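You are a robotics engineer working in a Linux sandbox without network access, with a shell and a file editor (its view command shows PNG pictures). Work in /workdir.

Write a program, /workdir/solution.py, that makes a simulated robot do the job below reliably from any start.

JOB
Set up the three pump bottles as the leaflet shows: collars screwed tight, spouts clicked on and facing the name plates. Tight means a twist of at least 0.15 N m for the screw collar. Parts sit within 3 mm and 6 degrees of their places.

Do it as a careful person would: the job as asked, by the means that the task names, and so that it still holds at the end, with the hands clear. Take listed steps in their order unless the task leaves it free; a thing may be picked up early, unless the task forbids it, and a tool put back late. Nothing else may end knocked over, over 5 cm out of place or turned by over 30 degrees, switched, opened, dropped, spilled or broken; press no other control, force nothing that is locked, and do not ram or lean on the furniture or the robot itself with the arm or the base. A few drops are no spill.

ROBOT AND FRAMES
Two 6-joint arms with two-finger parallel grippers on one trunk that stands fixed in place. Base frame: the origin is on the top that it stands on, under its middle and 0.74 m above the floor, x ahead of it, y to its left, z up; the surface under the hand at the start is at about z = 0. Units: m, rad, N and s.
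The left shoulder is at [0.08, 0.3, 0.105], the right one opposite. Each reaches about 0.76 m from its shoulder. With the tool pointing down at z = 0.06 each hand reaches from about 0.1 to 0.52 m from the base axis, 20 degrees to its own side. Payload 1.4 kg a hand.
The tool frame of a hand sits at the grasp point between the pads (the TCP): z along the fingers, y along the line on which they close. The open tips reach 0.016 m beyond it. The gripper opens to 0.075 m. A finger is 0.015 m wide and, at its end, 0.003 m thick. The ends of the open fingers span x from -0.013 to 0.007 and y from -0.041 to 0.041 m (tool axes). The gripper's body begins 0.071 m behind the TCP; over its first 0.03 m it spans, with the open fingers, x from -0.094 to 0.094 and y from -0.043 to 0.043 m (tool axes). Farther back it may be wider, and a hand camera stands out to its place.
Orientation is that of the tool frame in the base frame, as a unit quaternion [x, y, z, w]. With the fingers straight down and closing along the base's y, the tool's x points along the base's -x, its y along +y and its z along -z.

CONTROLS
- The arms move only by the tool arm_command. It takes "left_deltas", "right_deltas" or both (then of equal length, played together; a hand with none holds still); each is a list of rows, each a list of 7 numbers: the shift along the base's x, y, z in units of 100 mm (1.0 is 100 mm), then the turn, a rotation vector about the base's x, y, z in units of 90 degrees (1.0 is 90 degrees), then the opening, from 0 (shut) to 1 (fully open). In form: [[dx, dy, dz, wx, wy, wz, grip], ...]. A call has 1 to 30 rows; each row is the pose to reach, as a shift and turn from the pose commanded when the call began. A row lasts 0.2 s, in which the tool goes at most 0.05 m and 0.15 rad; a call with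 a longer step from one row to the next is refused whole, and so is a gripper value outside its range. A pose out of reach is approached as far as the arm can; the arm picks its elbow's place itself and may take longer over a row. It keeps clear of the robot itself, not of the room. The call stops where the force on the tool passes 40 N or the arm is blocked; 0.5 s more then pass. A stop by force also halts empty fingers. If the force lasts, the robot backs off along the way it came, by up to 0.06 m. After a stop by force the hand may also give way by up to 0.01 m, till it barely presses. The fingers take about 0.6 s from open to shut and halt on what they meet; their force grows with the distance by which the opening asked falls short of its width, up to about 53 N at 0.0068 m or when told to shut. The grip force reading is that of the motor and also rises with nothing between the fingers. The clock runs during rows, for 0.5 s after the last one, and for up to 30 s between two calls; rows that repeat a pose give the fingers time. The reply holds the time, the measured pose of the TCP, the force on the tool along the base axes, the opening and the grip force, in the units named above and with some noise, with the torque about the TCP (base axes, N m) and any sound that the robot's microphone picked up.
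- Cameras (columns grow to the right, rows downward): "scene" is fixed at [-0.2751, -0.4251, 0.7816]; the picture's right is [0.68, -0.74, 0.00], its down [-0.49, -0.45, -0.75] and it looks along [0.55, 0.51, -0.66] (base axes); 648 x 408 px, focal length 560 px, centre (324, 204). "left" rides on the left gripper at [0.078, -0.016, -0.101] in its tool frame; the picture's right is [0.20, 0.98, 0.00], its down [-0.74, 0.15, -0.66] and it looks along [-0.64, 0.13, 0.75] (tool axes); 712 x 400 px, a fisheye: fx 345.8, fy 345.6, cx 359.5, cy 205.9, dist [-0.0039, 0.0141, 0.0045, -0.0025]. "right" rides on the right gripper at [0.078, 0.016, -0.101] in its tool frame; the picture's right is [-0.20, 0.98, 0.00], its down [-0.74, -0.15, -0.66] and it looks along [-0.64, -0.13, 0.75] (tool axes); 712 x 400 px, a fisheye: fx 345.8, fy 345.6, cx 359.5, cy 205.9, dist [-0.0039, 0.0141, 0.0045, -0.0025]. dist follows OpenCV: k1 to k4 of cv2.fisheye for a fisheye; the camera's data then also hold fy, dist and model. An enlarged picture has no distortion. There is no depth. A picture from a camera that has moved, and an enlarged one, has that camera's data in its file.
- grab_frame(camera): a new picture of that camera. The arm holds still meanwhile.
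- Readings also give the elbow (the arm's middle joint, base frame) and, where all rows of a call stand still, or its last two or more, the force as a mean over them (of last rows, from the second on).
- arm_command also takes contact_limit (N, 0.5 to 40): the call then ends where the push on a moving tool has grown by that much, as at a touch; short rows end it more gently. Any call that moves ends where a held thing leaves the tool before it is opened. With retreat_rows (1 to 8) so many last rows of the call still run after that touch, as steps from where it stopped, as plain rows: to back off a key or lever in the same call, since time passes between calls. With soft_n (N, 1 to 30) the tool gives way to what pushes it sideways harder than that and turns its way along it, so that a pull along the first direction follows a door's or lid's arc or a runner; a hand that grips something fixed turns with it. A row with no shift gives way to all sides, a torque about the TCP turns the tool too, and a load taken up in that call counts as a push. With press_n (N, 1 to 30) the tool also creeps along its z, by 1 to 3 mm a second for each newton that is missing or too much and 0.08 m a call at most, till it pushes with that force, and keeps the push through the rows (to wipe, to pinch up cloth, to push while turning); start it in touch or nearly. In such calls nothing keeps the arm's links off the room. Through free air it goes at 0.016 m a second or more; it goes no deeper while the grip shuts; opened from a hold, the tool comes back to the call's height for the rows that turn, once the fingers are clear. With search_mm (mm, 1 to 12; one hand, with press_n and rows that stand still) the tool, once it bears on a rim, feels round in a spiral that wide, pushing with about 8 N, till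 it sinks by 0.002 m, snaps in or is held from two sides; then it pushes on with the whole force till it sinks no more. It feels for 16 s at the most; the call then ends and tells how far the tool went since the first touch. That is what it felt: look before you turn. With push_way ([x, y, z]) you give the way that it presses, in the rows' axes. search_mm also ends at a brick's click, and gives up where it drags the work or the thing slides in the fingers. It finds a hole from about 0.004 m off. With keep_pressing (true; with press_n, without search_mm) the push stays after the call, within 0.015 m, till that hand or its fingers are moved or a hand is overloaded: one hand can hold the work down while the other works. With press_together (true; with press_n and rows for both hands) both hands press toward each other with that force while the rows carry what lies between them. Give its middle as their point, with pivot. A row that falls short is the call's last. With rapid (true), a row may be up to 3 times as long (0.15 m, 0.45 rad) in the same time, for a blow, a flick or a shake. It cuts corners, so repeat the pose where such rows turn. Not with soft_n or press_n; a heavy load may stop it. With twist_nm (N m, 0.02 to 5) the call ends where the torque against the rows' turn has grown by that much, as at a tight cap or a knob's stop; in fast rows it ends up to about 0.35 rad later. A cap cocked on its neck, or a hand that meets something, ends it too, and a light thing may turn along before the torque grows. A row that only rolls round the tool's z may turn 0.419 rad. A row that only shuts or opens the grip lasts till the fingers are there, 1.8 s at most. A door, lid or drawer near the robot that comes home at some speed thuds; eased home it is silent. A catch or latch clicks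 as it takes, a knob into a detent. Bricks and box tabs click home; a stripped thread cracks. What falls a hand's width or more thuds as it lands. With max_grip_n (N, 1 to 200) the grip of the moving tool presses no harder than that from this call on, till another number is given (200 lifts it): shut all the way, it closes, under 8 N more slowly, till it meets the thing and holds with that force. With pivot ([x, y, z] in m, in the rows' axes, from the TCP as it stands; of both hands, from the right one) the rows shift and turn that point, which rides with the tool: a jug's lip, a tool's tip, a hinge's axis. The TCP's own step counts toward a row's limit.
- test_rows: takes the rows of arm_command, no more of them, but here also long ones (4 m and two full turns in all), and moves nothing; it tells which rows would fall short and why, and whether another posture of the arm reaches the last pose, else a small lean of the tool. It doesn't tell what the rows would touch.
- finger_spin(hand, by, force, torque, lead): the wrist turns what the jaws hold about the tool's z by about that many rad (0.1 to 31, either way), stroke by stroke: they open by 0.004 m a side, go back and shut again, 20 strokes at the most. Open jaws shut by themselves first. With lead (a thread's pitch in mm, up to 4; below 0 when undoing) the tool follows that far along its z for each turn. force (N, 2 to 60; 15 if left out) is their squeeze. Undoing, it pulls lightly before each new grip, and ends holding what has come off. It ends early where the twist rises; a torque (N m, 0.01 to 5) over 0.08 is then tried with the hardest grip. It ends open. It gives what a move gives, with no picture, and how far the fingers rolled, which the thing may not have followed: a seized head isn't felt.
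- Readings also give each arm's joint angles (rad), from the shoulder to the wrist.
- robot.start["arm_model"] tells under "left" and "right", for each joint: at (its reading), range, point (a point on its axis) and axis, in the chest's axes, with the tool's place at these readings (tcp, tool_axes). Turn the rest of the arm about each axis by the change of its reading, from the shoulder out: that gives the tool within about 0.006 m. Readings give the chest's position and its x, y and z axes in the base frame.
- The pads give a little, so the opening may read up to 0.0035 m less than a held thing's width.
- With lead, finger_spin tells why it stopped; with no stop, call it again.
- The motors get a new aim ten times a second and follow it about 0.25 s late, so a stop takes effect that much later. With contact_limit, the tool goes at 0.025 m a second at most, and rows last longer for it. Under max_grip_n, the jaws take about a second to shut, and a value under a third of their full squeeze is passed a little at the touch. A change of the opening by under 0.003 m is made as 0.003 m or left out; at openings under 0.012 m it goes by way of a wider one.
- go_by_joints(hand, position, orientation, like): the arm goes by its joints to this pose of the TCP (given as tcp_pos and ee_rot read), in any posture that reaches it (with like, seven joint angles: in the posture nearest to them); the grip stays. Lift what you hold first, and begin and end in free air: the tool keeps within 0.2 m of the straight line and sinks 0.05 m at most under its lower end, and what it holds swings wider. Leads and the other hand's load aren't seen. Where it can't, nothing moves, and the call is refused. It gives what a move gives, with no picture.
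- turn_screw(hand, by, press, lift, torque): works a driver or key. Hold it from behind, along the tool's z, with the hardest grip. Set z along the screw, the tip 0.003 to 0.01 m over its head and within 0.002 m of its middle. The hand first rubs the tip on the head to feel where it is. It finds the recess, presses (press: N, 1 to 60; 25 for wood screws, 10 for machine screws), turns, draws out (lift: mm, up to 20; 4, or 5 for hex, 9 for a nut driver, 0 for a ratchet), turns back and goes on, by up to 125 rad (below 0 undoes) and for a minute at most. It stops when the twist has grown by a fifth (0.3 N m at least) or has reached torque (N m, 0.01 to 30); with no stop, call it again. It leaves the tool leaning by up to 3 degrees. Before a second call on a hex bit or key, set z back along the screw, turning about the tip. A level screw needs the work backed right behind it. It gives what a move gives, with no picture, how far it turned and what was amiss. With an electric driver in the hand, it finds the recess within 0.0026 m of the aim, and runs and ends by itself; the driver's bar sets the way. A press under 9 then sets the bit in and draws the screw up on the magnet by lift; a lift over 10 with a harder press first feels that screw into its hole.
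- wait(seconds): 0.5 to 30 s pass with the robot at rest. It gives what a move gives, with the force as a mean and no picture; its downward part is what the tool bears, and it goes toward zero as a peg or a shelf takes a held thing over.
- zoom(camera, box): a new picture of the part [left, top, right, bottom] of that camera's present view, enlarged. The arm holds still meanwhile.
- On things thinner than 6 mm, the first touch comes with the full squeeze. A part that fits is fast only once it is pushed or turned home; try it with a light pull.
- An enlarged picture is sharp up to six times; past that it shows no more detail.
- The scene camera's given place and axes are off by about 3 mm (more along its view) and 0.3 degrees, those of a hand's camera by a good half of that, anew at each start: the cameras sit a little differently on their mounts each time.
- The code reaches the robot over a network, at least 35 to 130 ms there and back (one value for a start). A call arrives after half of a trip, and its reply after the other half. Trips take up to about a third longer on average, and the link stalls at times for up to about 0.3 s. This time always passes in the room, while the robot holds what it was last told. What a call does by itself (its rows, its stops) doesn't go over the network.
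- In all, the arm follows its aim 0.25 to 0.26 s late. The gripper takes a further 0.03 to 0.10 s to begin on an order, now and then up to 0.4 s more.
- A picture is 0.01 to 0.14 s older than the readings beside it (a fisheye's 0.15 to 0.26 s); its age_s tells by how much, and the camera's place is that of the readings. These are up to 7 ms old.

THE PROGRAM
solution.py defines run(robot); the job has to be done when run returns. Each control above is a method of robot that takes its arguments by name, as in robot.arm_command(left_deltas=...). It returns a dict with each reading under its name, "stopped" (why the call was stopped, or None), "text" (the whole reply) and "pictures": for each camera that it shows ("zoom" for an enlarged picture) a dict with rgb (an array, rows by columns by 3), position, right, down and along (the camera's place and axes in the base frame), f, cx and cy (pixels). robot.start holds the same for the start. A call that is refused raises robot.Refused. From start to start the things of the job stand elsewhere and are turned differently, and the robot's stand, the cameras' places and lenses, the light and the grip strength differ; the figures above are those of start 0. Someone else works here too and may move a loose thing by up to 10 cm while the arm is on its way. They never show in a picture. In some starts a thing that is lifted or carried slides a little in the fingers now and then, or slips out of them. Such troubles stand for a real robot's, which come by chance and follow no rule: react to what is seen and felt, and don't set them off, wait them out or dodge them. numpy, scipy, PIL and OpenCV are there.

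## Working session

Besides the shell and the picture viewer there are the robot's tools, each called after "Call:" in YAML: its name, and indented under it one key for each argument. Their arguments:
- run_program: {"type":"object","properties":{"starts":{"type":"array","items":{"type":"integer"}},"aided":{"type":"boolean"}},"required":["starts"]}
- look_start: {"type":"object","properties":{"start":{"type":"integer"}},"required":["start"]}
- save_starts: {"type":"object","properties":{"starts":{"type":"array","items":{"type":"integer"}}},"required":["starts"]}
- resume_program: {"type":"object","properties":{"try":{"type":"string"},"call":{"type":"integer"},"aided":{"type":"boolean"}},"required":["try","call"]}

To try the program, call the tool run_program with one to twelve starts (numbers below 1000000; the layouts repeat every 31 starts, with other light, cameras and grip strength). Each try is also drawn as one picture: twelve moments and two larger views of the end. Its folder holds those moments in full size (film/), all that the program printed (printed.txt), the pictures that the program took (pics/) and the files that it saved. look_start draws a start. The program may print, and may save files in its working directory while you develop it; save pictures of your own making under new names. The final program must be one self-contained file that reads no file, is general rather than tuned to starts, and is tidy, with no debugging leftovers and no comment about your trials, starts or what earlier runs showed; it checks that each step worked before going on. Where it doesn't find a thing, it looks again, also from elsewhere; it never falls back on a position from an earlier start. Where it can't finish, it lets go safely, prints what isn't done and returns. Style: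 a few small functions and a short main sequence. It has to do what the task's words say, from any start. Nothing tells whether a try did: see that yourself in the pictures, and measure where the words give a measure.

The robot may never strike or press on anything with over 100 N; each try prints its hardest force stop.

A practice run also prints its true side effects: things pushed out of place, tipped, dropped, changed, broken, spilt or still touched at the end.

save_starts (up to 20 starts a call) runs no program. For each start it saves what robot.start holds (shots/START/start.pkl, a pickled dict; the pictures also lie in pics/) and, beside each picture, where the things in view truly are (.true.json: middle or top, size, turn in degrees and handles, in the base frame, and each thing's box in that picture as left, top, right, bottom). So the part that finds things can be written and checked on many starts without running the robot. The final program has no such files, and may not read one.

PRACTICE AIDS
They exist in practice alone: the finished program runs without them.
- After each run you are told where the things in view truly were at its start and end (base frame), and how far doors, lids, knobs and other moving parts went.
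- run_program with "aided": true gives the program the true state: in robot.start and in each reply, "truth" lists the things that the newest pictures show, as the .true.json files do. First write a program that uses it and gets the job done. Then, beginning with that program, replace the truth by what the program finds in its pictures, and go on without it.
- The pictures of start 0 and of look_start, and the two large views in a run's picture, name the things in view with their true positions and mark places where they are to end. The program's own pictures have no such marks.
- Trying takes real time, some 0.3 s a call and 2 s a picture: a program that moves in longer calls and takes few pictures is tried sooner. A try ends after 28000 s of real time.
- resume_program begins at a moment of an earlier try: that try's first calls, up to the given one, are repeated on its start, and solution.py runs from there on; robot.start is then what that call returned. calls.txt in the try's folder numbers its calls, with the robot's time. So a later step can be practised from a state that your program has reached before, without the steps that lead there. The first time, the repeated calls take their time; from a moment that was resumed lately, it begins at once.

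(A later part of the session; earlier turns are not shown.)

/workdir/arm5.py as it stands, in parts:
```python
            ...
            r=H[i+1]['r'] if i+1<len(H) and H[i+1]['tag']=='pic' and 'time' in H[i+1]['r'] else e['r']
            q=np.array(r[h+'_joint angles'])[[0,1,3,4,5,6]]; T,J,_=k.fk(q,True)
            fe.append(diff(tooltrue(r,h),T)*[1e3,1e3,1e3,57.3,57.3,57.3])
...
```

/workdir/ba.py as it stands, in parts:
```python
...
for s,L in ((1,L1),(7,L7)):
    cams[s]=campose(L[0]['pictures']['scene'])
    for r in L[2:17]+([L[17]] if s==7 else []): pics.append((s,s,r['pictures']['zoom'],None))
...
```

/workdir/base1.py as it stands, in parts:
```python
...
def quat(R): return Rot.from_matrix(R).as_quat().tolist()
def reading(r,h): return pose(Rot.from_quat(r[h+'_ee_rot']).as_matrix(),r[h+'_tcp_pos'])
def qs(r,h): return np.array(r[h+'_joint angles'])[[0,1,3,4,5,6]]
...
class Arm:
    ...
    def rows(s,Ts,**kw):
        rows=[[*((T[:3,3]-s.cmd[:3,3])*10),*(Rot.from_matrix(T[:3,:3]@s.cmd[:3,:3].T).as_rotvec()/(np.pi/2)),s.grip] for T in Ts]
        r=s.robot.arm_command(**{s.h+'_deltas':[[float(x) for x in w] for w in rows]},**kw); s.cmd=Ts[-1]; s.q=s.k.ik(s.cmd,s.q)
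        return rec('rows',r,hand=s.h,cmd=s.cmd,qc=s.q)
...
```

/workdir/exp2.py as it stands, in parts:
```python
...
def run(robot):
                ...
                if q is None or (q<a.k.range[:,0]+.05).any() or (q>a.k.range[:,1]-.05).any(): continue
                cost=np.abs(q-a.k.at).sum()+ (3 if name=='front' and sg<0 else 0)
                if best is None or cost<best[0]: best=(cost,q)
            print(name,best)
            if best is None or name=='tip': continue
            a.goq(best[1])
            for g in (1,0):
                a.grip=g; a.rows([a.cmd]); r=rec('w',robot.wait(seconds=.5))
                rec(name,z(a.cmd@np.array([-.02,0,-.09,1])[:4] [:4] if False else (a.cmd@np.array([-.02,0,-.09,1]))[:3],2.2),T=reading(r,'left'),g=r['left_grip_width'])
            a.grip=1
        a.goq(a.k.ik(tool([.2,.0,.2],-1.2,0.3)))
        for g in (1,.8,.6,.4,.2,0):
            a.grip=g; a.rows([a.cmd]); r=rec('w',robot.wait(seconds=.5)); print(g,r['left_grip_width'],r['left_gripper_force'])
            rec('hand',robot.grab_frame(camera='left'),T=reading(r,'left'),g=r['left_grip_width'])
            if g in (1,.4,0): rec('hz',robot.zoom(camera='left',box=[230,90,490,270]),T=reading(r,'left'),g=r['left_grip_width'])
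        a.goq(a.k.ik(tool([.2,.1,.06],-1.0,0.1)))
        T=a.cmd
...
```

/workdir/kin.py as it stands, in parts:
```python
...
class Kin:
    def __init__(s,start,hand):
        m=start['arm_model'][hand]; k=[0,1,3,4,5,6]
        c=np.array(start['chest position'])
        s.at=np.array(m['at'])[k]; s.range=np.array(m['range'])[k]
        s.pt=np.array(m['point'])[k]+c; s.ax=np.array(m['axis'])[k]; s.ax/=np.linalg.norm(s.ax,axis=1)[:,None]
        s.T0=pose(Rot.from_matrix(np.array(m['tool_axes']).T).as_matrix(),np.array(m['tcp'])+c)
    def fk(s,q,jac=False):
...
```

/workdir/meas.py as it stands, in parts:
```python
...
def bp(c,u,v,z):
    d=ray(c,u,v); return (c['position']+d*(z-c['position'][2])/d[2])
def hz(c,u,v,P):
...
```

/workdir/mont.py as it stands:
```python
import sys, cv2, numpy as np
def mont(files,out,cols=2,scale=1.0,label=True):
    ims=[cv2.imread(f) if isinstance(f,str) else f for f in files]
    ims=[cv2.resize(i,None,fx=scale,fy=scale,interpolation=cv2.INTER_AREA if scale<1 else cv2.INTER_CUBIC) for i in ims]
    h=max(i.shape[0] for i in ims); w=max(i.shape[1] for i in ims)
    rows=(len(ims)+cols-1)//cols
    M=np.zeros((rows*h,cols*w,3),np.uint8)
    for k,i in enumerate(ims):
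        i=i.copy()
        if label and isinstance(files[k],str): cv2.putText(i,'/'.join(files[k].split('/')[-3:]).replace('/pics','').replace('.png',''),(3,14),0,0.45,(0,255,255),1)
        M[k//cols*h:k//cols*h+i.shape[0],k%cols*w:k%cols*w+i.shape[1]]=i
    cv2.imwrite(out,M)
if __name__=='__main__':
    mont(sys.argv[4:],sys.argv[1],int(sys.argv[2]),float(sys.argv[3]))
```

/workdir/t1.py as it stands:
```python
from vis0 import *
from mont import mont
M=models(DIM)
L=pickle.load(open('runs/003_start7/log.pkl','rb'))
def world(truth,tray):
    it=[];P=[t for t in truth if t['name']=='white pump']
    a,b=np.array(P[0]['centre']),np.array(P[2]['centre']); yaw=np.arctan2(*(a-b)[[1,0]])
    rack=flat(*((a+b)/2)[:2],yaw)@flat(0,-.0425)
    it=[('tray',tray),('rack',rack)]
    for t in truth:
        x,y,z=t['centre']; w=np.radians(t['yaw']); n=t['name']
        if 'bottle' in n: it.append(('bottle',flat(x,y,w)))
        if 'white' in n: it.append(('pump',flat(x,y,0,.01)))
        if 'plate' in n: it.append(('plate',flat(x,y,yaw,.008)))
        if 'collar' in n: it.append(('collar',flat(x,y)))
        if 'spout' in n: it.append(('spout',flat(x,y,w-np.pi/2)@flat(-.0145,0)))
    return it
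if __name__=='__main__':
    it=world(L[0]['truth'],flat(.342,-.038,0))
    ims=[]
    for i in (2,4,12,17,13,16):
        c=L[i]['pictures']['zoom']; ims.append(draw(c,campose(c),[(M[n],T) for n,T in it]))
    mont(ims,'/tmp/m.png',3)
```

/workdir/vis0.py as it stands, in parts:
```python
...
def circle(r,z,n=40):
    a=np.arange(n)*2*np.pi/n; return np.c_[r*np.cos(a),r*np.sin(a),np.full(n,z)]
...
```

```bash
cd /workdir; mv arm?.py ba.py t1.py meas.py exp?.py old/; cat > src/a_geometry.py <<'E'
"""Set up three pump bottles in their tray, in the leaflet's order.

The arms are soft and their readings are off by degrees, so the program keeps one Kalman filter over
the cameras, the arms' errors and every part.  It is fed by fitting the parts' edges to pictures.
"""
import itertools

import cv2
import numpy as np
from scipy.spatial.transform import Rotation

MM, DEG = 1e-3, np.pi / 180
inv, norm = np.linalg.inv, np.linalg.norm


# ---------------------------------------------------------------- poses (4 x 4, or stacks of them)

def pose(shift=(0, 0, 0), turn=(0, 0, 0)):
    shift, turn = np.broadcast_arrays(np.array(shift, float), np.array(turn, float))
    T = np.zeros(shift.shape[:-1] + (4, 4))
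    T[..., :3, :3] = Rotation.from_rotvec(turn.reshape(-1, 3).copy()).as_matrix().reshape(T[..., :3, :3].shape)
    T[..., :3, 3], T[..., 3, 3] = shift, 1
    return T


def at(x=0, y=0, z=0, yaw=0):
    x, y, z, yaw = np.broadcast_arrays(x, y, z, yaw)
    return pose(np.stack([x, y, z], -1), yaw[..., None] * [0, 0, 1])


def moved(d):
    return pose(d[..., :3], d[..., 3:])


def twist(T):
    turn = Rotation.from_matrix(T[..., :3, :3].reshape(-1, 3, 3)).as_rotvec()
    return np.concatenate([T[..., :3, 3], turn.reshape(T.shape[:-2] + (3,))], -1)


def apply(T, points):
    return points @ T[..., :3, :3].swapaxes(-1, -2) + T[..., None, :3, 3]


def unit(v):
    return v / np.maximum(norm(v, axis=-1, keepdims=True), 1e-12)


def heading(T):
    return np.arctan2(T[..., 1, 0], T[..., 0, 0])


def pointing(yaw, tilt):
    """Tool orientation: fingers down, tilted up toward the direction yaw."""
    return at(yaw=yaw) @ pose(turn=(np.pi - np.asarray(tilt))[..., None] * [0, 1, 0])


def doubt(xy=0, z=0, tilt=0, yaw=0):
    """Standard deviations of a pose, from mm and degrees."""
    return np.array([xy * MM, xy * MM, z * MM, tilt * DEG, tilt * DEG, yaw * DEG])


E
cat > src/b_shapes.py <<'E'
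# ---------------------------------------------------------------- shapes (sizes in mm)

def ring(a, b, r, z, steps):
    """Outline of an a x b rectangle with corner radius r."""
    corners = np.repeat([[1, 1], [-1, 1], [-1, -1], [1, -1]], steps + 1, 0) * [a / 2 - r, b / 2 - r]
    angle = (np.arange(4)[:, None] + np.linspace(0, 1, steps + 1)).ravel() * np.pi / 2
    return np.c_[corners + r * np.c_[np.cos(angle), np.sin(angle)], np.full(len(angle), z)]


def loft(rings, kinds, place=np.eye(4), step=3):
    """Edge points of the surface through the rings: position, direction, both face normals, sharpness.

    An inner ring is of kind s (sharp), o (seen only as an outline) or - (never seen)."""
    V = apply(place, np.array(rings, float) * MM)
    W = np.roll(V, -1, 1)
    N = unit(np.cross(W[1:] - V[:-1], V[1:] - W[:-1]))
    lines = [(V[i + 1, j], W[i + 1, j], N[i, j], N[i + 1, j], kind == 's')
             for i, kind in enumerate(kinds) if kind != '-' for j in range(V.shape[1])]
    lines += [(V[i, j], V[i + 1, j], N[i, j - 1], N[i, j], N[i, j - 1] @ N[i, j] < .5)
              for i, j in np.ndindex(N.shape[:2]) if abs(N[i, j - 1] @ N[i, j]) < .99999]
    return np.array([[*(a + (b - a) * (k + .5) / n), *unit(b - a), *n1, *n2, sharp]
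                     for a, b, n1, n2, sharp in lines
                     for n in [max(1, round(norm(b - a) / MM / step))] for k in range(n)])


def lathe(profile, kinds, place=np.eye(4)):
    angle = np.arange(40) * np.pi / 20
    return loft([np.c_[np.cos(angle), np.sin(angle), np.ones(40)] * [max(r, .01), max(r, .01), z]
                 for r, z in profile], kinds, place)


def block(a, b, height, place=np.eye(4), step=3):
    sizes = (.01, .01, 0), (a, b, 0), (a, b, height), (.01, .01, height)
    return loft([ring(a, b, 0, z, 0) for a, b, z in sizes], 'ss', place, step)


def rim(a, b, r, place):
    edges = loft([ring(a + 2, b + 2, r + 1, 0, 2), ring(a, b, r, 0, 2), ring(a, b, r, -1, 2)], 's', place, 4)
    return edges[edges[:, 12] > 0]


def prism(a, b, r, bottom, top, x=0, y=0):
    """A solid with rounded upright edges: its centre's pose and [half sizes, radius]."""
    return at(x * MM, y * MM, (bottom + top) / 2 * MM), np.array([a / 2, b / 2, (top - bottom) / 2, r]) * MM


def drum(r, bottom, top):
    return prism(2 * r, 2 * r, r, bottom, top)


def finger_edges(side):
    rings = [[[6.5, y, z], [x, inner + (y - inner) * taper, z], [x, inner, z], [6.5, inner, z]]
             for z, x, y, inner, taper in FINGER]
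    edges = loft(rings + [np.mean(rings[-1], 0) + np.array(rings[-1]) * [.01, .01, 0]], '--o', step=1.5)
    return edges[edges[:, 2] > -.05] * [1, side, 1, 1, side, 1, 1, side, 1, 1, side, 1, 0]


class Shape:
    def __init__(self, edges, solids):
        self.edges, self.solids = np.vstack(edges), solids


FINGER = (-58, -69, 26.6, 3.5, .6), (-35, -49, 17, 2.4, .6), (-12, -30, 7.6, 1.3, .6), (14.6, -5.4, 2.8, 0, 1)
TRAY_TOP = 33.7
POCKETS = {'blue': 75, 'cream': 0, 'red': -75}
TRAY = Shape([block(100, 230, TRAY_TOP, step=4)]
             + [rim(a, b, r, at(x * MM, y * MM, TRAY_TOP * MM)) for y in POCKETS.values()
                for a, b, r, x in ((52.2, 52.2, 4, 14), (5.4, 45.6, 1.5, -37))],
             [prism(100, 230, 0, 0, TRAY_TOP)])
RACK = Shape([block(180, 88, 18, at(y=-.0185), 6), block(180, 40, 98, at(y=.0425), 6)],
             [prism(180, 85, 0, 0, 18, y=-20), prism(180, 40, 0, 0, 98, y=42.5)])
BOTTLE = Shape([loft([ring(49 - 2 * d, 49 - 2 * d, 5.6 - d, z, 4) for d, z in
                      ((3, 0), (1, 0), (0, 1.5), (0, 86.5), (1, 88), (3, 88))], 'oooo', step=4),
                lathe([(11.4, 91), (11.4, 103), (10.4, 104), (8, 104), (8, 103.5)], 'oos')],
               [prism(49, 49, 5.6, 0, 88), drum(11.4, 88, 104)])
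PUMP = Shape([lathe([(0, 88), (11.2, 88), (11.2, 90), (6.9, 90), (6.9, 103), (5.9, 104), (4, 104), (4, 123.2),
                     (3.2, 124), (0, 124)], 'os-oo-oo')],
             [drum(2.5, 0, 60), drum(6.9, 60, 104), drum(11.2, 88, 90), drum(4, 104, 124)])
COLLAR = Shape([lathe([(0, 0), (15.7, 0), (15.7, 15.9), (14.9, 16.7), (7.3, 16.7), (7.3, 16.2)], 'ooss')],
               [drum(15.7, 0, 16.7)])
SPOUT = Shape([lathe([(0, 0), (9, 0), (9, 11.8), (12.5, 11.8), (12.5, 21.5), (11.6, 22.4), (0, 22.4)], 'o-oos'),
               lathe([(2.8, 14), (2.8, 35)], '', pose((0, 0, .0171), (0, np.pi / 2, 0)))],
              [drum(9, 0, 11.8), drum(12.5, 11.8, 22.4), prism(30, 5.6, 2, 14, 20, x=27)])
PLATE = Shape([block(4, 43.8, 31.8)], [prism(4, 43.8, 0, 0, 31.8)])


E
cat > src/c_belief.py <<'E'
# ---------------------------------------------------------------- the Kalman filter

class Belief:
    """Mean x and covariance P of all errors.  A pose is a function of x, or of a stack X of such."""

    def __init__(self):
        self.x, self.P = np.zeros(0), np.zeros((0, 0))

    def add(self, sigma):
        block = slice(len(self.x), len(self.x) + len(sigma))
        self.x, self.P = np.pad(self.x, (0, len(sigma))), np.pad(self.P, (0, len(sigma)))
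        self.fade(block, 0, sigma)
        return block

    def fade(self, block, keep, sigma):
        self.x[block] *= keep
        self.P[block] *= keep
        self.P[:, block] *= keep
        self.P[block, block] += np.diag(np.square(sigma))

    def linear(self, function):
        """The pose at the mean, and how its twist changes with x."""
        T = function(self.x + 1e-6 * np.eye(len(self.x) + 1, len(self.x), -1))
        return T[0], twist(inv(T[0]) @ T[1:]).T / 1e-6

    def fuse(self, J, H, b):
        """Take in a measurement of J dx, given as information matrix H and vector b."""
        gain = self.P @ J.T @ inv(np.eye(len(H)) + H @ J @ self.P @ J.T)
        self.x = self.x + gain @ b
        P = self.P - gain @ H @ J @ self.P
        self.P = (P + P.T) / 2

    def pin(self, function, sigma):
        """Take in that the pose is the identity, to within sigma."""
        T, J = self.linear(function)
        H = np.diag(1 / np.square(sigma))
        self.fuse(J, H, H @ twist(inv(T)))


class Frame:
    """An uncertain pose that rides on a parent (None: the table)."""

    def __init__(self, belief, parent, rest, sigma):
        self.belief, self.block = belief, belief.add(sigma)
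        self.parent, self.rest = parent, rest

    def pose(self, X=None):
        T = self.rest @ moved((self.belief.x if X is None else X)[..., self.block])
        return T if self.parent is None else self.parent.pose(X) @ T

    def seen_from(self, other):
        return self.pose if other is None else lambda X=None: inv(other.pose(X)) @ self.pose(X)

    def put(self, parent, rest, sigma):
        self.parent, self.rest = parent, rest
        self.belief.fade(self.block, 0, sigma)

    def loosen(self, sigma):
        self.belief.fade(self.block, 1, sigma)

    def attach(self, parent, sigma):
        """Change the parent and keep the pose."""
        rest, J = self.belief.linear(self.seen_from(parent))
        change = np.eye(J.shape[1])
        change[self.block] = J
        self.belief.P = change @ self.belief.P @ change.T
        self.belief.x[self.block] = 0
        self.parent, self.rest = parent, rest
        self.loosen(sigma)


class Thing(Frame):
    def __init__(self, belief, name, shape, parent, rest, sigma):
        super().__init__(belief, parent, rest, sigma)
        self.name, self.shape = name, shape

    def solids(self):
        T = self.pose()
        return [(T @ place, size) for place, size in self.shape.solids]


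E
cat > src/d_vision.py <<'E'
# ---------------------------------------------------------------- fitting shapes to pictures

SIDES = np.arange(16) * np.pi / 8
FACES = np.vstack([np.c_[np.cos(SIDES), np.sin(SIDES), np.zeros(16)], [[0, 0, 1], [0, 0, -1]]])


def camera_pose(data):
    axes = Rotation.from_matrix(np.c_[data['right'], data['down'], data['along']])
    return pose(data['position'], axes.as_rotvec())


def hidden(points, solids, grow):
    """Which points lie behind a solid, as seen from the origin."""
    covered = np.zeros(len(points), bool)
    for place, size in solids:
        eye, ends = inv(place)[:3, 3], apply(inv(place), points)
        reach = np.abs(FACES) @ (size[:3] - [size[3], size[3], 0]) + size[3] * (FACES[:, 2] == 0) + grow
        slope = (ends - eye) @ FACES.T + 1e-12
        cut = (reach - FACES @ eye) / slope
        covered |= np.where(slope < 0, cut, 0).max(1).clip(0) < np.where(slope > 0, cut, 1).min(1).clip(None, 1)
    return covered


class Picture:
    """All poses and points here are in the camera's frame."""

    def __init__(self, data):
        self.data, self.f, self.size = data, data['f'], np.array(data['rgb'].shape[1::-1])
        image = cv2.GaussianBlur(16 * np.sqrt(data['rgb'].astype(np.float32) + 4), (0, 0), 1)
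        self.dx, self.dy = (cv2.Sobel(image, -1, i, 1 - i, scale=1 / 8) for i in (1, 0))
        self.maps, self.solids, self.balls = {}, [], np.zeros((0, 4))

    def project(self, points):
        data, scale = self.data, 1 / np.maximum(points[..., 2], 1e-3)
        if 'dist' in data:
            radius = np.hypot(points[..., 0], points[..., 1]) + 1e-12
            angle = np.arctan2(radius, points[..., 2])
            scale = angle * np.polyval([*data['dist'][::-1], 1], angle ** 2) / radius
        return points[..., :2] * scale[..., None] * [self.f, data.get('fy', self.f)] + [data['cx'] - .5, data['cy'] - .5]

    def inside(self, points, margin=5):
        pixels = self.project(points)
        return (points[:, 2] > .3 * norm(points, axis=1)) & (pixels > margin).all(1) & (pixels < self.size - margin).all(1)

    def clear(self, points):
        along = (points @ self.balls[:, :3].T / (points ** 2).sum(1)[:, None]).clip(0, 1)
        miss = norm(along[..., None] * points[:, None] - self.balls[:, :3], axis=2) - self.balls[:, 3]
        return (miss > MM).all(1) & ~hidden(points, self.solids, MM)

    def visible(self, shape, T, limit=300):
        edges = shape.edges
        view = inv(T)[:3, 3] - edges[:, :3]
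        first, second = (view * edges[:, 6:9]).sum(1) > 0, (view * edges[:, 9:12]).sum(1) > 0
        edges = edges[np.where(edges[:, 12] > 0, first | second, first ^ second)]
        edges = edges[self.inside(apply(T, edges[:, :3]))]
        points = apply(T, edges[:, :3])
        edges = edges[self.clear(points) & ~hidden(points, [(T @ p, size) for p, size in shape.solids], -.6 * MM)]
        return edges[np.linspace(0, len(edges) - 1, min(limit, len(edges))).astype(int)]

    def outline(self, edges, T):
        """Pixels of the edge points and the edges' normals there."""
        pixels = self.project(apply(T, edges[:, :3]))
        along = unit(self.project(apply(T, edges[:, :3] + 1e-4 * edges[:, 3:6])) - pixels)
        return pixels, along[..., ::-1] * [-1, 1]

    def slopes(self, edges, T):
        """How far each edge point moves along its normal with each part of a twist of T."""
        pixels, normals = self.outline(edges, T)
        shifted = self.project(apply(T @ moved(1e-5 * np.eye(6)), edges[:, :3]))
        return ((shifted - pixels) * normals).sum(2).T / 1e-5

    @staticmethod
    def strength(dx, dy, cos, sin):
        across, along = norm(dx * cos + dy * sin, axis=-1), norm(dy * cos - dx * sin, axis=-1)
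        return np.maximum(across - along, 0)

    def edge_maps(self, blur):
        """For eight directions, how much nearer than usual each pixel is to an edge of that direction."""
        if not self.maps:
            raw = [self.strength(self.dx, self.dy, *np.float32([np.cos(a), np.sin(a)])) for a in SIDES[:8]]
            self.maps[0] = [m / (m + 3) for m in raw]
        if blur not in self.maps:
            near = [cv2.GaussianBlur(m, (0, 0), blur) for m in self.maps[0]]
            self.maps[blur] = np.array([m - cv2.blur(m, (8 * blur + 1,) * 2) for m in near]) * (.6 + .6 * blur)
        return self.maps[blur]

    def lookup(self, edges, T):
        pixels, normals = self.outline(edges, T)
        u, v = np.moveaxis(pixels.round().clip(0, self.size - 1).astype(int), -1, 0)
        return np.round(np.arctan2(normals[..., 1], normals[..., 0]) * 8 / np.pi).astype(int) % 8, v, u

    def match(self, edges, T, sigma):
        """Offset along each normal to the best edge nearby, and its weight."""
        pixels, normals = self.outline(edges, T)
        steps = np.arange(-3 * sigma - 1, 3 * sigma + 1.1, .5)
        lines = [np.float32(pixels[:, None] + steps[:, None] * normals[:, None] + side * normals[:, None, ::-1] * [1, -1])
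                 for side in (-1.5, 0, 1.5)]
        dx, dy = (sum(cv2.remap(g, line, None, cv2.INTER_LINEAR) for line in lines) / 3 for g in (self.dx, self.dy))
        profile = self.strength(dx, dy, normals[:, :1, None], normals[:, 1:, None])
        left, mid, right = profile[:, :-2], profile[:, 1:-1], profile[:, 2:]
        weight = (mid > left) * (mid >= right) * (mid > 1) * mid / (mid + 3) * np.exp(-.5 * (steps[1:-1] / sigma) ** 2)
        offset = steps[1:-1] + .25 * (left - right) / np.minimum(left - 2 * mid + right, -1e-6) * (weight > 0)
        best = np.arange(len(edges)), weight.argmax(1)
        return offset[best], weight[best]

    def search(self, edges, T, S):
        """The most likely twist of T under the prior covariance S, by narrowing a cloud of guesses."""
        rng, G = np.random.default_rng(0), self.slopes(edges, T)
        root = np.linalg.cholesky(S + 1e-12 * np.eye(6))
        cloud = best = rng.standard_normal((3000, 6)) * 1.3
        for _ in range(6):
            spread = np.sqrt(np.mean((G @ root @ np.cov(cloud.T) * (G @ root)).sum(1)))
            if spread < 1.5:
                break
            maps = self.edge_maps(2 ** int(np.clip(np.log2(spread / 3), 0, 3)))
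            merit = 60 * maps[self.lookup(edges, T @ moved(cloud @ root.T))].mean(1) - .5 * (cloud ** 2).sum(1)
            best = cloud[np.argsort(-merit)[:25]]
            cloud = np.repeat(best, 40, 0) + rng.multivariate_normal(np.zeros(6), .4 * np.cov(best.T), 1000)
        return root @ best[:5].mean(0) * (len(best) == 25)

    def fit(self, shape, T, S):
        """Information (H, b) on the twist of T and the share of edges that agree; None if out of sight."""
        edges = self.visible(shape, T, 80)
        if len(edges) < 12:
            return None
        d, fine = self.search(edges, T, S), max(1, .3 * MM * self.f / norm(T[:3, 3]))
        for sigma in np.array([2, 1.5, 1, 1]) * fine:
            place = T @ moved(d)
            edges = self.visible(shape, place)
            if len(edges) < 12:
                return None
            (offset, weight), G = self.match(edges, place, sigma), self.slopes(edges, place)
            trust = weight * min(.5, 25 / len(edges)) / (.6 * fine) ** 2
            H, b = G.T * trust @ G, G.T * trust @ (offset + G @ d)
            d = S @ np.linalg.solve(np.eye(6) + H @ S, b)
        return H, b, np.mean(weight > .25), d, len(edges)


E
cat > src/e_arm.py <<'E'
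# ---------------------------------------------------------------- an arm

JOINTS = [0, 1, 3, 4, 5, 6]
FRICTION = np.array([.34, 1., .9, .7, .6, .58]) * DEG
ARM_ERRORS = np.r_[np.array([2, 1, 1, 3.5, 2, 1.5]) * DEG, np.array([0, .3, .3, .5, .5, .3]),
                   np.array([.25, .1, .08, .08, .15, .1]) * DEG, doubt(6, 5, .8, 2), doubt(2, 2, .3, .5)]
WOBBLE = doubt(.5, .5, .12, .12)


def finger_balls():
    table, balls = np.array(FINGER), []
    for z in 13, 8, 2, -5, -13, -23, -35, -48, -62:
        back, outer, inner = (np.interp(z, table[:, 0], table[:, k]) for k in (1, 2, 3))
        r = max(2.5, (outer - inner) / 2)
        balls += [(x, (outer + inner) / 2, z, r) for x in np.linspace(6.5 - r, back + r, int((6.5 - back) / (r + 2)) + 1)]
    return np.array(balls + [(-80, 14, -72, 16)]) * MM


def hand_balls(side):
    body = [(x, y, -92, 20) for x in (-76, -46, -16) for y in (-26, 0, 26)] + [(-44, 0, z, 35) for z in (-120, -150)]
    stalk = [(x, -side * (x + 20) * .16, -126, 13) for x in (0, 20, 40, 60)]
    return np.array(body + stalk + [(82, -16 * side, -112, 21)]) * MM


class Arm:
    """Kinematics with the estimated errors.  q are joint readings; each method takes stacks, too."""

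    def __init__(self, belief, start, name):
        self.belief, self.name, self.side = belief, name, 1 if name == 'left' else -1
        model, chest = start['arm_model'][name], np.array(start['chest position'])
        self.zero, self.range, axes, points = (np.array(model[k])[JOINTS] for k in ('at', 'range', 'axis', 'point'))
        self.axes, self.points = unit(axes), points + chest
        self.screws = np.zeros((6, 4, 4))
        self.screws[:, :3, :3] = np.cross(np.eye(3), self.axes[:, None])
        self.screws[:, :3, 3] = -np.cross(self.axes, self.points)
        self.tool = pose(model['tcp'] + chest, Rotation.from_matrix(np.transpose(model['tool_axes'])).as_rotvec())
        self.straight = np.r_[0, self.zero[1:3], np.pi - self.zero[1:3].sum(), np.pi / 2, 0]
        self.errors, self.wobble = belief.add(ARM_ERRORS), belief.add(WOBBLE)
        self.q = self.command = self.zero
        self.held, self.grip, self.width = None, 1, start[name + '_grip_width']
        self.read_pose = self.tool
        self.fingers = [Thing(belief, 'finger', Shape([finger_edges(s)], []), self, np.eye(4), doubt(.1)) for s in (1, -1)]
        self.read(start)
        self.camera = Frame(belief, self, inv(self.read_pose) @ camera_pose(start['pictures'][name]), doubt(1.5, 1.5, .2, .2))
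        self.link_balls()

    def link_balls(self):
        foot, shoulder, elbow, wrist, motor, _ = self.points
        bend = elbow + [.06, 0, .06]
        self.limbs = [np.c_[np.linspace(a, b, n), np.full(n, r)] for a, b, n, r in (
            (foot * [1, 1, .3], shoulder, 3, .05), (shoulder, elbow, 7, .045), (bend, wrist, 7, .045), (wrist, motor, 3, .04))]
        self.hand, self.finger = hand_balls(self.side), finger_balls()

    def links(self, q):
        angle = (q - self.zero)[..., None, None]
        turns = np.eye(4) + np.sin(angle) * self.screws + (1 - np.cos(angle)) * (self.screws @ self.screws)
        return list(itertools.accumulate(np.moveaxis(turns, -3, 0), np.matmul))

    def fk(self, q):
        return self.links(q)[-1] @ self.tool

    def jacobian(self, q):
        """Rows: the tool's shift and turn in the base frame.  Columns: joints."""
        links = np.stack(self.links(q), -3)
        axes = (links[..., :3, :3] @ self.axes[..., None])[..., 0]
        lever = (links[..., 5:, :, :] @ self.tool)[..., :3, 3] - apply(links, self.points[:, None])[..., 0, :]
        return np.concatenate([np.cross(axes, lever), axes], -1).swapaxes(-1, -2)

    def ik(self, T):
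        """Closed form: the last two axes meet, and the three before them are parallel."""
        links = self.links(self.straight)
        home, sign = links[-1] @ self.tool, np.sign(self.axes[[0, 4, 5], [2, 0, 2]])
        _, shoulder, elbow, wrist, motor, _ = [apply(link, p[None])[0] - self.points[0] for link, p in zip(links, self.points)]
        centre = np.r_[wrist[:2], motor[2]] + self.points[0]
        target = apply(T @ inv(home), centre[None])[..., 0, :] - self.points[0]
        swing = np.arctan2(target[..., 1], target[..., 0])
        R = (at(yaw=-swing) @ T @ inv(home))[..., :3, :3]
        pitch, roll = np.arctan2(R[..., 0, 2], R[..., 2, 2]), np.arctan2(R[..., 1, 0], R[..., 1, 1])
        shoulder, upper, fore = (v[0] + 1j * v[2] for v in (shoulder, elbow - shoulder, wrist - elbow))
        span = norm(target[..., :2], axis=-1) + 1j * (target[..., 2] + (wrist[2] - motor[2]) * np.exp(-1j * pitch)) - shoulder
        cos = (abs(span) ** 2 + abs(upper) ** 2 - abs(fore) ** 2) / (2 * abs(span) * abs(upper))
        reached = abs(upper) * span / abs(span) * np.exp(1j * np.arccos(cos.clip(-1, 1)))
        first, second = np.angle(upper / reached), np.angle(fore / (span - reached))
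        q = np.stack([sign[0] * swing, first, second - first, pitch - second,
                      -sign[1] * np.arcsin(R[..., 1, 2].clip(-1, 1)), sign[2] * roll], -1)
        return self.straight + q + 9 * (abs(cos) > .99)[..., None]

    def true_links(self, q, lag, X=None):
        X = self.belief.x if X is None else X
        offset, sag, play, base, tool = np.split(X[..., self.errors], 5, -1)
        J, T = self.jacobian(q), self.fk(q)
        weight = J[..., 2, :] + (J[..., 3:, :] * np.cross(T[..., :3, :3] @ [-.04, 0, -.12], [0, 0, 1])[..., None]).sum(-2)
        links = [moved(base) @ link for link in self.links(q + offset + .1 * sag * weight + play * np.tanh(lag / FRICTION))]
        return links[:4] + [links[5] @ self.tool @ moved(tool + X[..., self.wobble])]

    def pose(self, X=None):
        return self.true_links(self.q, self.command - self.q, X)[-1]

    def joints_for(self, T, lag=0):
        """The readings at which the tool truly is at T."""
        aim = T
        for _ in range(3):
            q = self.ik(aim).clip(*self.range.T)
            aim = T @ inv(self.true_links(q, lag)[-1]) @ self.fk(q)
        return self.ik(aim)

    def margin(self, q):
        return np.minimum(q - self.range[:, 0], self.range[:, 1] - q).min(-1)

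    def balls(self, q, width, extra=()):
        """The arm as spheres [x, y, z, radius]."""
        fingers = [(self.finger + [0, width / 2, 0, 0]) * [1, side, 1, 1] for side in (1, -1)]
        groups = zip(self.true_links(q, 0), self.limbs + [np.vstack([self.hand, *fingers, *extra])])
        return np.concatenate([np.concatenate([p, np.broadcast_to(b[:, 3:], p.shape[:-1] + (1,))], -1)
                               for link, b in groups for p in [apply(link, b[:, :3])]], -2)

    def read(self, reply):
        q = np.array(reply[self.name + '_joint angles'])[JOINTS]
        self.read_pose = pose(reply[self.name + '_tcp_pos'], Rotation.from_quat(reply[self.name + '_ee_rot']).as_rotvec())
        keep = np.exp(-norm(q - self.q) / .6)
        self.belief.fade(self.wobble, keep, WOBBLE * np.sqrt(1 - keep ** 2))
        self.q, self.width = q, reply[self.name + '_grip_width']
        for finger, side in zip(self.fingers, (1, -1)):
            finger.rest = at(y=side * self.width / 2)


E
cat > t_ik.py <<'E'
import pickle,sys,time
exec(''.join(open(f'src/{n}.py').read() for n in 'a_geometry b_shapes c_belief d_vision e_arm'.split()))
np.set_printoptions(precision=3,suppress=True,linewidth=170)
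st=pickle.load(open('shots/0/start.pkl','rb'))
B=Belief()
for h in ('left','right'):
    a=Arm(B,st,h)
    print(a.fk(a.straight), a.straight)
    q=np.random.default_rng(0).uniform(-.5,.5,(5,6))+a.zero
    print((a.ik(a.fk(q))-q)/DEG)
    print(twist(inv(a.read_pose)@a.fk(a.q))/MM, len(a.balls(a.q,.05)))
L=pickle.load(open('runs/004_start7/log.pkl','rb'))
a=Arm(B,L[0]['r'],'left'); E=[]
for e in L:
    if 'left_tcp_pos' in e['r']:
        a.read(e['r']); E.append(np.r_[twist(inv(a.read_pose)@a.fk(a.q))/MM,(a.ik(a.read_pose)-a.q)/MM])
print(np.mean(E,0),np.std(E,0))
print([ (e['r']['left_tcp_pos'],e['r']['left_ee_rot'],e['r']['left_joint angles']) for e in L if 'left_tcp_pos' in e['r']][-3:])
E
python3 t_ik.py
```

```text
[[-1.    -0.     0.     0.399]
 [-0.     1.     0.     0.3  ]
 [-0.     0.    -1.     0.116]
 [ 0.     0.     0.     1.   ]] [0.    0.434 1.331 1.377 1.571 0.   ]
[[ 0.005  0.009 -0.014  0.006  0.001  0.005]
 [ 0.011 -0.009  0.016 -0.005 -0.005  0.011]
 [ 0.01   0.003  0.002 -0.003  0.003  0.01 ]
 [ 0.008  0.004 -0.006  0.002  0.003  0.007]
 [ 0.009  0.     0.003 -0.003 -0.005  0.008]]
[-0.097 -0.159 -0.318  0.795 -1.494  0.987] 146
[[-1.     0.     0.     0.4  ]
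 [ 0.     1.     0.    -0.3  ]
 [-0.     0.    -1.     0.124]
 [ 0.     0.     0.     1.   ]] [0.    0.443 1.284 1.414 1.571 0.   ]
[[ 0.003  0.002  0.001  0.     0.005  0.001]
 [ 0.     0.     0.003 -0.005 -0.002 -0.   ]
 [ 0.003  0.002  0.002 -0.     0.004  0.004]
 [ 0.002  0.001  0.001 -0.     0.004  0.   ]
 [ 0.004 -0.001  0.003 -0.    -0.007  0.002]]
[ 0.307 -0.278  0.107 -0.797  0.433 -0.882] 146
[ 0.187 -0.075  0.06  -0.144  0.266  0.105 -0.288  0.31  -0.668  0.163 -0.222 -0.163] [0.247 0.192 0.222 0.878 1.134 1.126 0.769 1.014 1.256 1.196 0.857 0.944]
[([0.2018, 0.5022, 0.2194], [-0.459, 0.852, 0.117, 0.22], [-0.956, -0.323, 0.0, 1.745, 1.216, 1.583, 0.028]), ([0.2017, 0.5022, 0.2194], [-0.459, 0.852, 0.117, 0.22], [-0.956, -0.323, 0.0, 1.745, 1.216, 1.583, 0.028]), ([0.2017, 0.5021, 0.2194], [-0.459, 0.852, 0.117, 0.22], [-0.956, -0.325, 0.0, 1.745, 1.216, 1.583, 0.028])]
```

```bash
cd /workdir; cat > lib.py <<'E'
import pickle,sys,time,json,glob,os
from mont import mont
PARTS=os.environ.get('PARTS','a_geometry b_shapes c_belief d_vision e_arm').split()
for n in PARTS: exec(compile(open(f'/workdir/src/{n}.py').read(),f'/workdir/src/{n}.py','exec'))
np.set_printoptions(precision=2,suppress=True,linewidth=170)
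def start(s): return pickle.load(open(f'/workdir/shots/{s}/start.pkl','rb'))
def truth(s):
    th={}
    for f in sorted(glob.glob(f'/workdir/shots/{s}/pics/*.true.json')):
        for t in json.load(open(f))['things']: th[(t['name'],tuple(t['centre']))]=t
    return list(th.values())
def dots(I,uv,col=(0,255,0),scale=1):
    for u in (uv+.5)*scale-.5: cv2.circle(I,tuple(int(x) for x in (u*8).round().clip(-1e5,1e5)),7,col,-1,cv2.LINE_AA,3)
E
cat > t_col.py <<'E'
from lib import *
from collections import defaultdict
R=defaultdict(list)
for s in range(20):
    st=start(s); B=Belief(); arms=[Arm(B,st,h) for h in('left','right')]
    for cam,d in st['pictures'].items():
        if cam!='scene': continue
        p=Picture(d); V=inv(camera_pose(d)); b=np.vstack([a.balls(a.q,.075) for a in arms]); p.balls=np.c_[apply(V,b[:,:3]),b[:,3]]
        L=np.log(cv2.blur(d['rgb'].astype(np.float32),(3,3))+4); Tn=np.dstack([L[...,0]-L[...,1],L[...,2]-L[...,1],L[...,1]])
        def tint(P):
            P=apply(V,P); P=P[p.inside(P)&p.clear(P)]
            if len(P)==0: return None
            u=p.project(P).round().astype(int); return np.median(Tn[u[:,1],u[:,0]],0)
        g=np.mgrid[.05:.5:.02,-.3:.3:.02].reshape(2,-1).T; t0=tint(np.c_[g,0*g[:,0]]); R['table'].append(t0)
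        for t in truth(s):
            t1=tint(np.array([t['centre']])+[0,0,.006])
            if t1 is not None: R[t['name']].append(t1-t0)
for k,v in R.items(): print(k,len(v),np.percentile(v,[0,10,50,90,100],0).T.round(2).tolist())
E
python3 t_col.py
```

```text
table 20 [[-0.14, -0.06, -0.01, 0.02, 0.06], [-0.07, -0.05, -0.01, 0.04, 0.07], [4.86, 4.9, 5.03, 5.17, 5.2]]
blue square bottle 16 [[-0.33, -0.3, -0.24, -0.13, -0.11], [0.15, 0.18, 0.26, 0.3, 0.31], [-0.77, -0.67, -0.3, -0.02, -0.01]]
white pump 55 [[0.03, 0.07, 0.21, 0.29, 0.32], [-0.47, -0.43, -0.31, -0.1, -0.03], [-0.6, -0.47, -0.1, 0.22, 0.35]]
blue name plate 20 [[-0.07, -0.06, 0.02, 0.16, 0.24], [-0.35, -0.18, 0.05, 0.12, 0.16], [-0.82, -0.59, -0.39, -0.23, -0.17]]
cream square bottle 17 [[0.03, 0.03, 0.07, 0.08, 0.1], [-0.2, -0.17, -0.13, -0.09, -0.0], [-0.62, -0.11, 0.17, 0.36, 0.36]]
cream name plate 20 [[0.05, 0.1, 0.15, 0.19, 0.21], [-0.33, -0.29, -0.26, -0.18, -0.13], [-0.39, -0.35, -0.12, 0.11, 0.32]]
red square bottle 19 [[0.08, 0.37, 0.65, 0.76, 0.79], [-0.19, -0.18, -0.13, -0.05, -0.01], [-1.17, -0.86, -0.48, -0.22, 0.15]]
red name plate 19 [[0.3, 0.42, 0.55, 0.66, 0.7], [-0.5, -0.42, -0.33, -0.24, -0.22], [-1.46, -1.01, -0.71, -0.48, -0.39]]
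screw collar 58 [[-0.23, -0.02, 0.01, 0.03, 0.07], [-0.06, -0.02, 0.0, 0.02, 0.25], [-1.38, -0.92, -0.44, 0.12, 0.46]]
pump spout 46 [[-0.02, -0.01, 0.01, 0.02, 0.07], [-0.07, -0.02, -0.0, 0.01, 0.03], [-0.97, -0.37, -0.06, 0.18, 0.47]]
drying rack 8 [[0.28, 0.29, 0.3, 0.31, 0.31], [-0.46, -0.46, -0.44, -0.42, -0.41], [-0.86, -0.83, -0.62, -0.54, -0.53]]
medium hair roller 8 [[0.18, 0.21, 0.41, 0.5, 0.54], [-0.34, -0.3, 0.15, 0.17, 0.18], [-0.7, -0.65, -0.18, 0.1, 0.26]]
small hair roller 2 [[-0.68, -0.65, -0.55, -0.44, -0.42], [-0.02, -0.02, -0.02, -0.01, -0.01], [-0.39, -0.38, -0.33, -0.28, -0.27]]
roller heater 1 [[0.06, 0.06, 0.06, 0.06, 0.06], [0.06, 0.06, 0.06, 0.06, 0.06], [-1.03, -1.03, -1.03, -1.03, -1.03]]
```

```bash
cd /workdir; python3 - <<'E'
s=open('src/d_vision.py').read()
s=s.replace('''    def visible(self, shape, T, limit=300):
        edges = shape.edges
        view = inv(T)[:3, 3] - edges[:, :3]
        first, second = (view * edges[:, 6:9]).sum(1) > 0, (view * edges[:, 9:12]).sum(1) > 0
        edges = edges[np.where(edges[:, 12] > 0, first | second, first ^ second)]
        edges = edges[self.inside(apply(T, edges[:, :3]))]
        points = apply(T, edges[:, :3])
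        edges = edges[self.clear(points) & ~hidden(points, [(T @ p, size) for p, size in shape.solids], -.6 * MM)]
        return edges[np.linspace(0, len(edges) - 1, min(limit, len(edges))).astype(int)]
''','''    def visible(self, shape, T, limit=300):
        edges = shape.facing(inv(T)[:3, 3])
        edges = edges[self.inside(apply(T, edges[:, :3]))]
        return thinned(edges[self.clear(apply(T, edges[:, :3]))], limit)

    def tints(self, points):
        """Log ratios of red and blue to green."""
        u, v = self.project(points).round().clip(0, self.size - 1).astype(int).T
        levels = np.log(self.smooth[v, u] + 4.)
        return levels[:, [0, 2]] - levels[:, 1:2] - self.white

    def colours(self, points):
        return np.array(list(TINTS))[norm(self.tints(points)[:, None] - list(TINTS.values()), axis=2).argmin(1)]
''')
s=s.replace('''        self.maps, self.solids, self.balls = {}, [], np.zeros((0, 4))
''','''        self.smooth, self.white = cv2.blur(data['rgb'], (3, 3)), 0
        self.maps, self.solids, self.balls = {}, [], np.zeros((0, 4))
''')
i=s.index('SIDES ='); j=s.index('def camera_pose')
s=s[:i]+'''TINTS = {'grey': (0, 0), 'blue': (-.25, .27), 'cream': (.08, -.16), 'red': (.65, -.15), 'wood': (.3, -.45),
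         'teal': (-.55, 0), 'pink': (.45, .15), 'purple': (.2, .45)}


'''+s[j:]
i=s.index('def hidden'); j=s.index('class Picture')
s=s[:i]+'''def thinned(rows, limit):
    return rows[np.linspace(0, len(rows) - 1, min(limit, len(rows))).astype(int)]


'''+s[j:]
s=s.replace('~hidden(points, self.solids, MM)','~hidden(np.zeros(3), points, self.solids, MM)')
s+='''    def scan(self, thing, view, rests, region):
        """Poses on the table inside the region (low and high corner) where the thing shows, best first."""
        step, found = 3 * MM, []
        n = int(np.clip(.04 * inv(view)[2, 3] / step, 4, 16))
        lattice = np.c_[np.mgrid[-n:n, -n:n].reshape(2, -1).T * step, np.zeros(4 * n * n)]
        for x, y in itertools.product(*[np.arange(low + n * step, high + n * step, 2 * n * step) for low, high in zip(*region)]):
            middle = apply(at(x, y) @ rests[0], thing.shape.middle[None]) * [0, 0, 1] + [x, y, 0]
            spots = apply(view, middle + lattice)
            keep = self.inside(spots) & (norm(spots, axis=1) < 2 * inv(view)[2, 3] + .05)
            keep[keep] = self.colours(spots[keep]) == thing.colour
            keep[keep] = self.clear(spots[keep])
            if not keep.any():
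                continue
            du, dv = (self.project(spots[keep]) - self.project(apply(view, middle))).round().astype(int).T[..., None]
            maps = self.edge_maps(2 ** int(np.clip(np.log2(step * self.f / norm(spots[0])), 0, 2)))
            for rest in rests:
                T = view @ at(x, y) @ rest
                way, v, u = self.lookup(thinned(thing.shape.facing(inv(T)[:3, 3]), 90), T)
                scores = maps[way, (v + dv).clip(0, self.size[1] - 1), (u + du).clip(0, self.size[0] - 1)].mean(1)
                found.append((scores.max(), pose(lattice[keep][scores.argmax()]) @ at(x, y) @ rest))
        best = []
        for score, T in sorted(found, key=lambda f: -f[0]):
            if len(best) < 8 and all(norm(T[:3, 3] - other[:3, 3]) > .02 for _, other in best):
                best.append((score, T))
        return best


'''
s=s.replace("len(edges)\n\n\n    def scan","len(edges)\n\n    def scan")
s=s.replace("u, v = np.moveaxis(pixels.round().clip(0, self.size - 1).astype(int), -1, 0)","u, v = np.moveaxis(pixels.round().astype(int), -1, 0)")
s=s.replace("""            merit = 60 * maps[self.lookup(edges, T @ moved(cloud @ root.T))].mean(1) - .5 * (cloud ** 2).sum(1)
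""","""            merit = 60 * self.agreement(maps, *self.lookup(edges, T @ moved(cloud @ root.T))) - .5 * (cloud ** 2).sum(1)
""")
s=s.replace("""scores = maps[way, (v + dv).clip(0, self.size[1] - 1), (u + du).clip(0, self.size[0] - 1)].mean(1)""","scores = self.agreement(maps, way, v + dv, u + du)")
s=s.replace('''    def match(self''','''    def agreement(self, maps, way, v, u):
        v_in, u_in = v.clip(0, self.size[1] - 1), u.clip(0, self.size[0] - 1)
        return (maps[way, v_in, u_in] * (v == v_in) * (u == u_in)).mean(-1)

    def match(self''')
open('src/d_vision.py','w').write(s)
s=open('src/b_shapes.py').read()
s=s.replace('''class Shape:
    def __init__(self, edges, solids):
        self.edges, self.solids = np.vstack(edges), solids

''','''def hidden(eye, points, solids, grow):
    """Which points lie in or behind one of the solids."""
    covered = np.zeros(len(points), bool)
    for place, size in solids:
        near, far = apply(inv(place), eye[None])[0], apply(inv(place), points)
        reach = np.abs(FACES) @ (size[:3] - [size[3], size[3], 0]) + size[3] * (FACES[:, 2] == 0) + grow
        slope = (far - near) @ FACES.T + 1e-12
        cut = (reach - FACES @ near) / slope
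        covered |= np.where(slope < 0, cut, 0).max(1) < np.where(slope > 0, cut, 1).min(1)
    return covered


class Shape:
    def __init__(self, edges, solids, middle=(0, 0, 0)):
        self.edges, self.solids, self.middle = np.vstack(edges), solids, np.array(middle) * MM

    def facing(self, eye):
        """The edges that show from there: sharp ones and outlines."""
        view = eye - self.edges[:, :3]
        first, second = (view * self.edges[:, 6:9]).sum(1) > 0, (view * self.edges[:, 9:12]).sum(1) > 0
        edges = self.edges[np.where(self.edges[:, 12] > 0, first | second, first ^ second)]
        return edges[~hidden(eye, edges[:, :3], self.solids, -.6 * MM)]


SIDES = np.arange(16) * np.pi / 8
FACES = np.vstack([np.c_[np.cos(SIDES), np.sin(SIDES), np.zeros(16)], [[0, 0, 1], [0, 0, -1]]])''')
s=s.replace("[prism(100, 230, 0, 0, TRAY_TOP)])","[prism(100, 230, 0, 0, TRAY_TOP)], (0, 0, 30))")
s=s.replace("y=42.5)])","y=42.5)], (0, 0, 18))").replace("drum(11.4, 88, 104)])","drum(11.4, 88, 104)], (0, 0, 60))")
s=s.replace("drum(4, 104, 124)])","drum(4, 104, 124)], (0, 0, 95))").replace("[drum(15.7, 0, 16.7)])","[drum(15.7, 0, 16.7)], (0, 0, 10))")
s=s.replace("x=27)])","x=27)], (0, 0, 16))").replace("[prism(4, 43.8, 0, 0, 31.8)])","[prism(4, 43.8, 0, 0, 31.8)], (0, 0, 20))")
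open('src/b_shapes.py','w').write(s)
s=open('src/c_belief.py').read()
s=s.replace('''    def __init__(self, belief, name, shape, parent, rest, sigma):
        super().__init__(belief, parent, rest, sigma)
        self.name, self.shape = name, shape
''','''    def __init__(self, belief, name, shape, colour='grey', parent=None):
        super().__init__(belief, parent, None, doubt(.1))
        self.name, self.shape, self.colour = name, shape, colour
''')
open('src/c_belief.py','w').write(s)
s=open('src/e_arm.py').read()
s=s.replace("Shape([finger_edges(s)], []), self, np.eye(4), doubt(.1))","Shape([finger_edges(s)], []), parent=self)")
s=s.replace("""        q = np.array(reply[self.name + '_joint angles'])[JOINTS]
        self.read_pose = pose(reply[self.name + '_tcp_pos'], Rotation.from_quat(reply[self.name + '_ee_rot']).as_rotvec())
""","""        self.read_pose = pose(reply[self.name + '_tcp_pos'], Rotation.from_quat(reply[self.name + '_ee_rot']).as_rotvec())
        q = self.ik(self.read_pose)
""")
open('src/e_arm.py','w').write(s)
E
cat > t_scan.py <<'E'
from lib import *
out=[]
for s in range(20):
    st=start(s); B=Belief(); arms=[Arm(B,st,h) for h in('left','right')]
    d=st['pictures']['scene']; p=Picture(d); V=inv(camera_pose(d)); b=np.vstack([a.balls(a.q,.075) for a in arms]); p.balls=np.c_[apply(V,b[:,:3]),b[:,3]]
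    g=np.mgrid[.05:.5:.02,-.3:.3:.02].reshape(2,-1).T; P=apply(V,np.c_[g,0*g[:,0]]); p.white=np.median(p.tints(P[p.inside(P)&p.clear(P)]),0)
    I=d['rgb'][...,::-1].copy(); t0=time.time(); res=[]
    p.balls=p.balls[:0]
    for nm,sh,col,yaws in (('tray',TRAY,'grey',np.arange(-12,13,4)),('rack',RACK,'wood',np.arange(-30,31,4))):
        c=p.scan(Thing(B,nm,sh,col),V,at(yaw=yaws*DEG),([.15,-.5],[.5,.45]))
        T=c[0][1]; f=p.fit(sh,V@T,np.diag(doubt(4,2,.2,2)**2)); T=T@moved(f[3])
        res.append(f"{nm} {T[:3,3]/MM} {heading(T)/DEG:.1f} sc {c[0][0]:.2f} {c[1][0]:.2f} sup {f[2]:.2f}")
        dots(I,p.outline(p.visible(sh,V@T),V@T)[0])
    print(s,*res,f'{time.time()-t0:.1f}s'); out.append(I)
mont(out,'/tmp/m.png',4,.75)
E
python3 t_scan.py
```

```text
0 tray [335.59  50.21  -1.35] 0.3 sc 0.23 0.15 sup 0.93 rack [306.97 264.95  -1.42] -14.3 sc 0.12 0.12 sup 0.93 0.9s
1 tray [344.68 -38.29  -0.01] 0.4 sc 0.20 0.13 sup 0.78 rack [376.44 167.32   0.81] 4.2 sc 0.21 0.09 sup 0.86 0.9s
2 tray [338.48  37.38   0.71] 0.6 sc 0.12 0.12 sup 0.65 rack [406.05 174.09   0.93] 1.2 sc 0.20 0.09 sup 0.93 0.7s
3 tray [ 335.99 -139.15   -1.82] 0.0 sc 0.23 0.12 sup 0.96 rack [384.28  61.76  -0.22] 4.9 sc 0.12 0.06 sup 0.71 0.7s
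4 tray [343.04 -42.95   0.06] -0.1 sc 0.22 0.11 sup 1.00 rack [368.93 192.08  -0.51] -8.2 sc 0.16 0.11 sup 0.94 0.7s
5 tray [ 340.85 -137.99    0.39] -0.1 sc 0.20 0.12 sup 1.00 rack [405.75 110.27   0.7 ] -5.1 sc 0.18 0.14 sup 0.92 0.7s
6 tray [336.47  57.55  -0.83] 0.0 sc 0.24 0.14 sup 0.78 rack [328.27 290.21  -0.13] -6.0 sc 0.19 0.11 sup 0.89 0.7s
7 tray [339.52 -37.73   0.46] 0.0 sc 0.30 0.14 sup 1.00 rack [359.62 171.3   -0.07] 2.9 sc 0.19 0.13 sup 0.92 0.7s
8 tray [346.12  66.23  -0.04] -0.1 sc 0.24 0.13 sup 0.90 rack [426.98 273.62   0.32] 5.9 sc 0.16 0.11 sup 0.85 0.8s
9 tray [295.5    2.41  -0.31] -0.2 sc 0.15 0.08 sup 0.65 rack [330.51 230.42   0.13] -12.3 sc 0.18 0.14 sup 0.90 0.7s
10 tray [344.72 -91.21  -0.78] -0.1 sc 0.22 0.12 sup 0.98 rack [391.19 124.5   -0.4 ] -17.9 sc 0.10 0.08 sup 0.60 0.7s
11 tray [ 340.36 -141.56   -1.15] -0.0 sc 0.21 0.14 sup 0.98 rack [411.21  77.91  -0.67] 14.1 sc 0.16 0.08 sup 0.87 0.6s
12 tray [289.6   18.28   0.32] 0.1 sc 0.22 0.10 sup 0.98 rack [303.75 240.18   0.08] 0.2 sc 0.18 0.12 sup 0.94 0.7s
13 tray [ 340.62 -348.39    0.2 ] 0.5 sc 0.10 0.09 sup 0.55 rack [ 380.99 -138.46    0.18] 4.7 sc 0.20 0.15 sup 0.93 0.7s
14 tray [332.67  56.11   0.18] 0.3 sc 0.16 0.11 sup 0.75 rack [341.4  293.44   0.61] -2.6 sc 0.20 0.14 sup 0.86 0.7s
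15 tray [338.98  61.76  -0.73] -0.2 sc 0.26 0.14 sup 0.97 rack [353.81 280.09  -0.49] 3.3 sc 0.16 0.11 sup 0.84 0.9s
16 tray [342.55  60.18   0.21] 0.1 sc 0.23 0.13 sup 0.96 rack [397.69 298.71   0.38] 0.8 sc 0.16 0.11 sup 0.82 1.0s
17 tray [346.71  63.25   0.17] -0.2 sc 0.25 0.12 sup 0.98 rack [412.32 289.21   0.19] -9.9 sc 0.12 0.10 sup 0.82 0.9s
18 tray [343.22 -36.5   -0.06] 0.0 sc 0.20 0.13 sup 0.86 rack [423.72 197.32   0.7 ] -0.9 sc 0.21 0.12 sup 0.93 0.9s
19 tray [339.46 -39.99   0.04] 0.1 sc 0.20 0.11 sup 0.84 rack [410.23 205.73  -0.47] 3.5 sc 0.17 0.14 sup 0.91 0.7s
```

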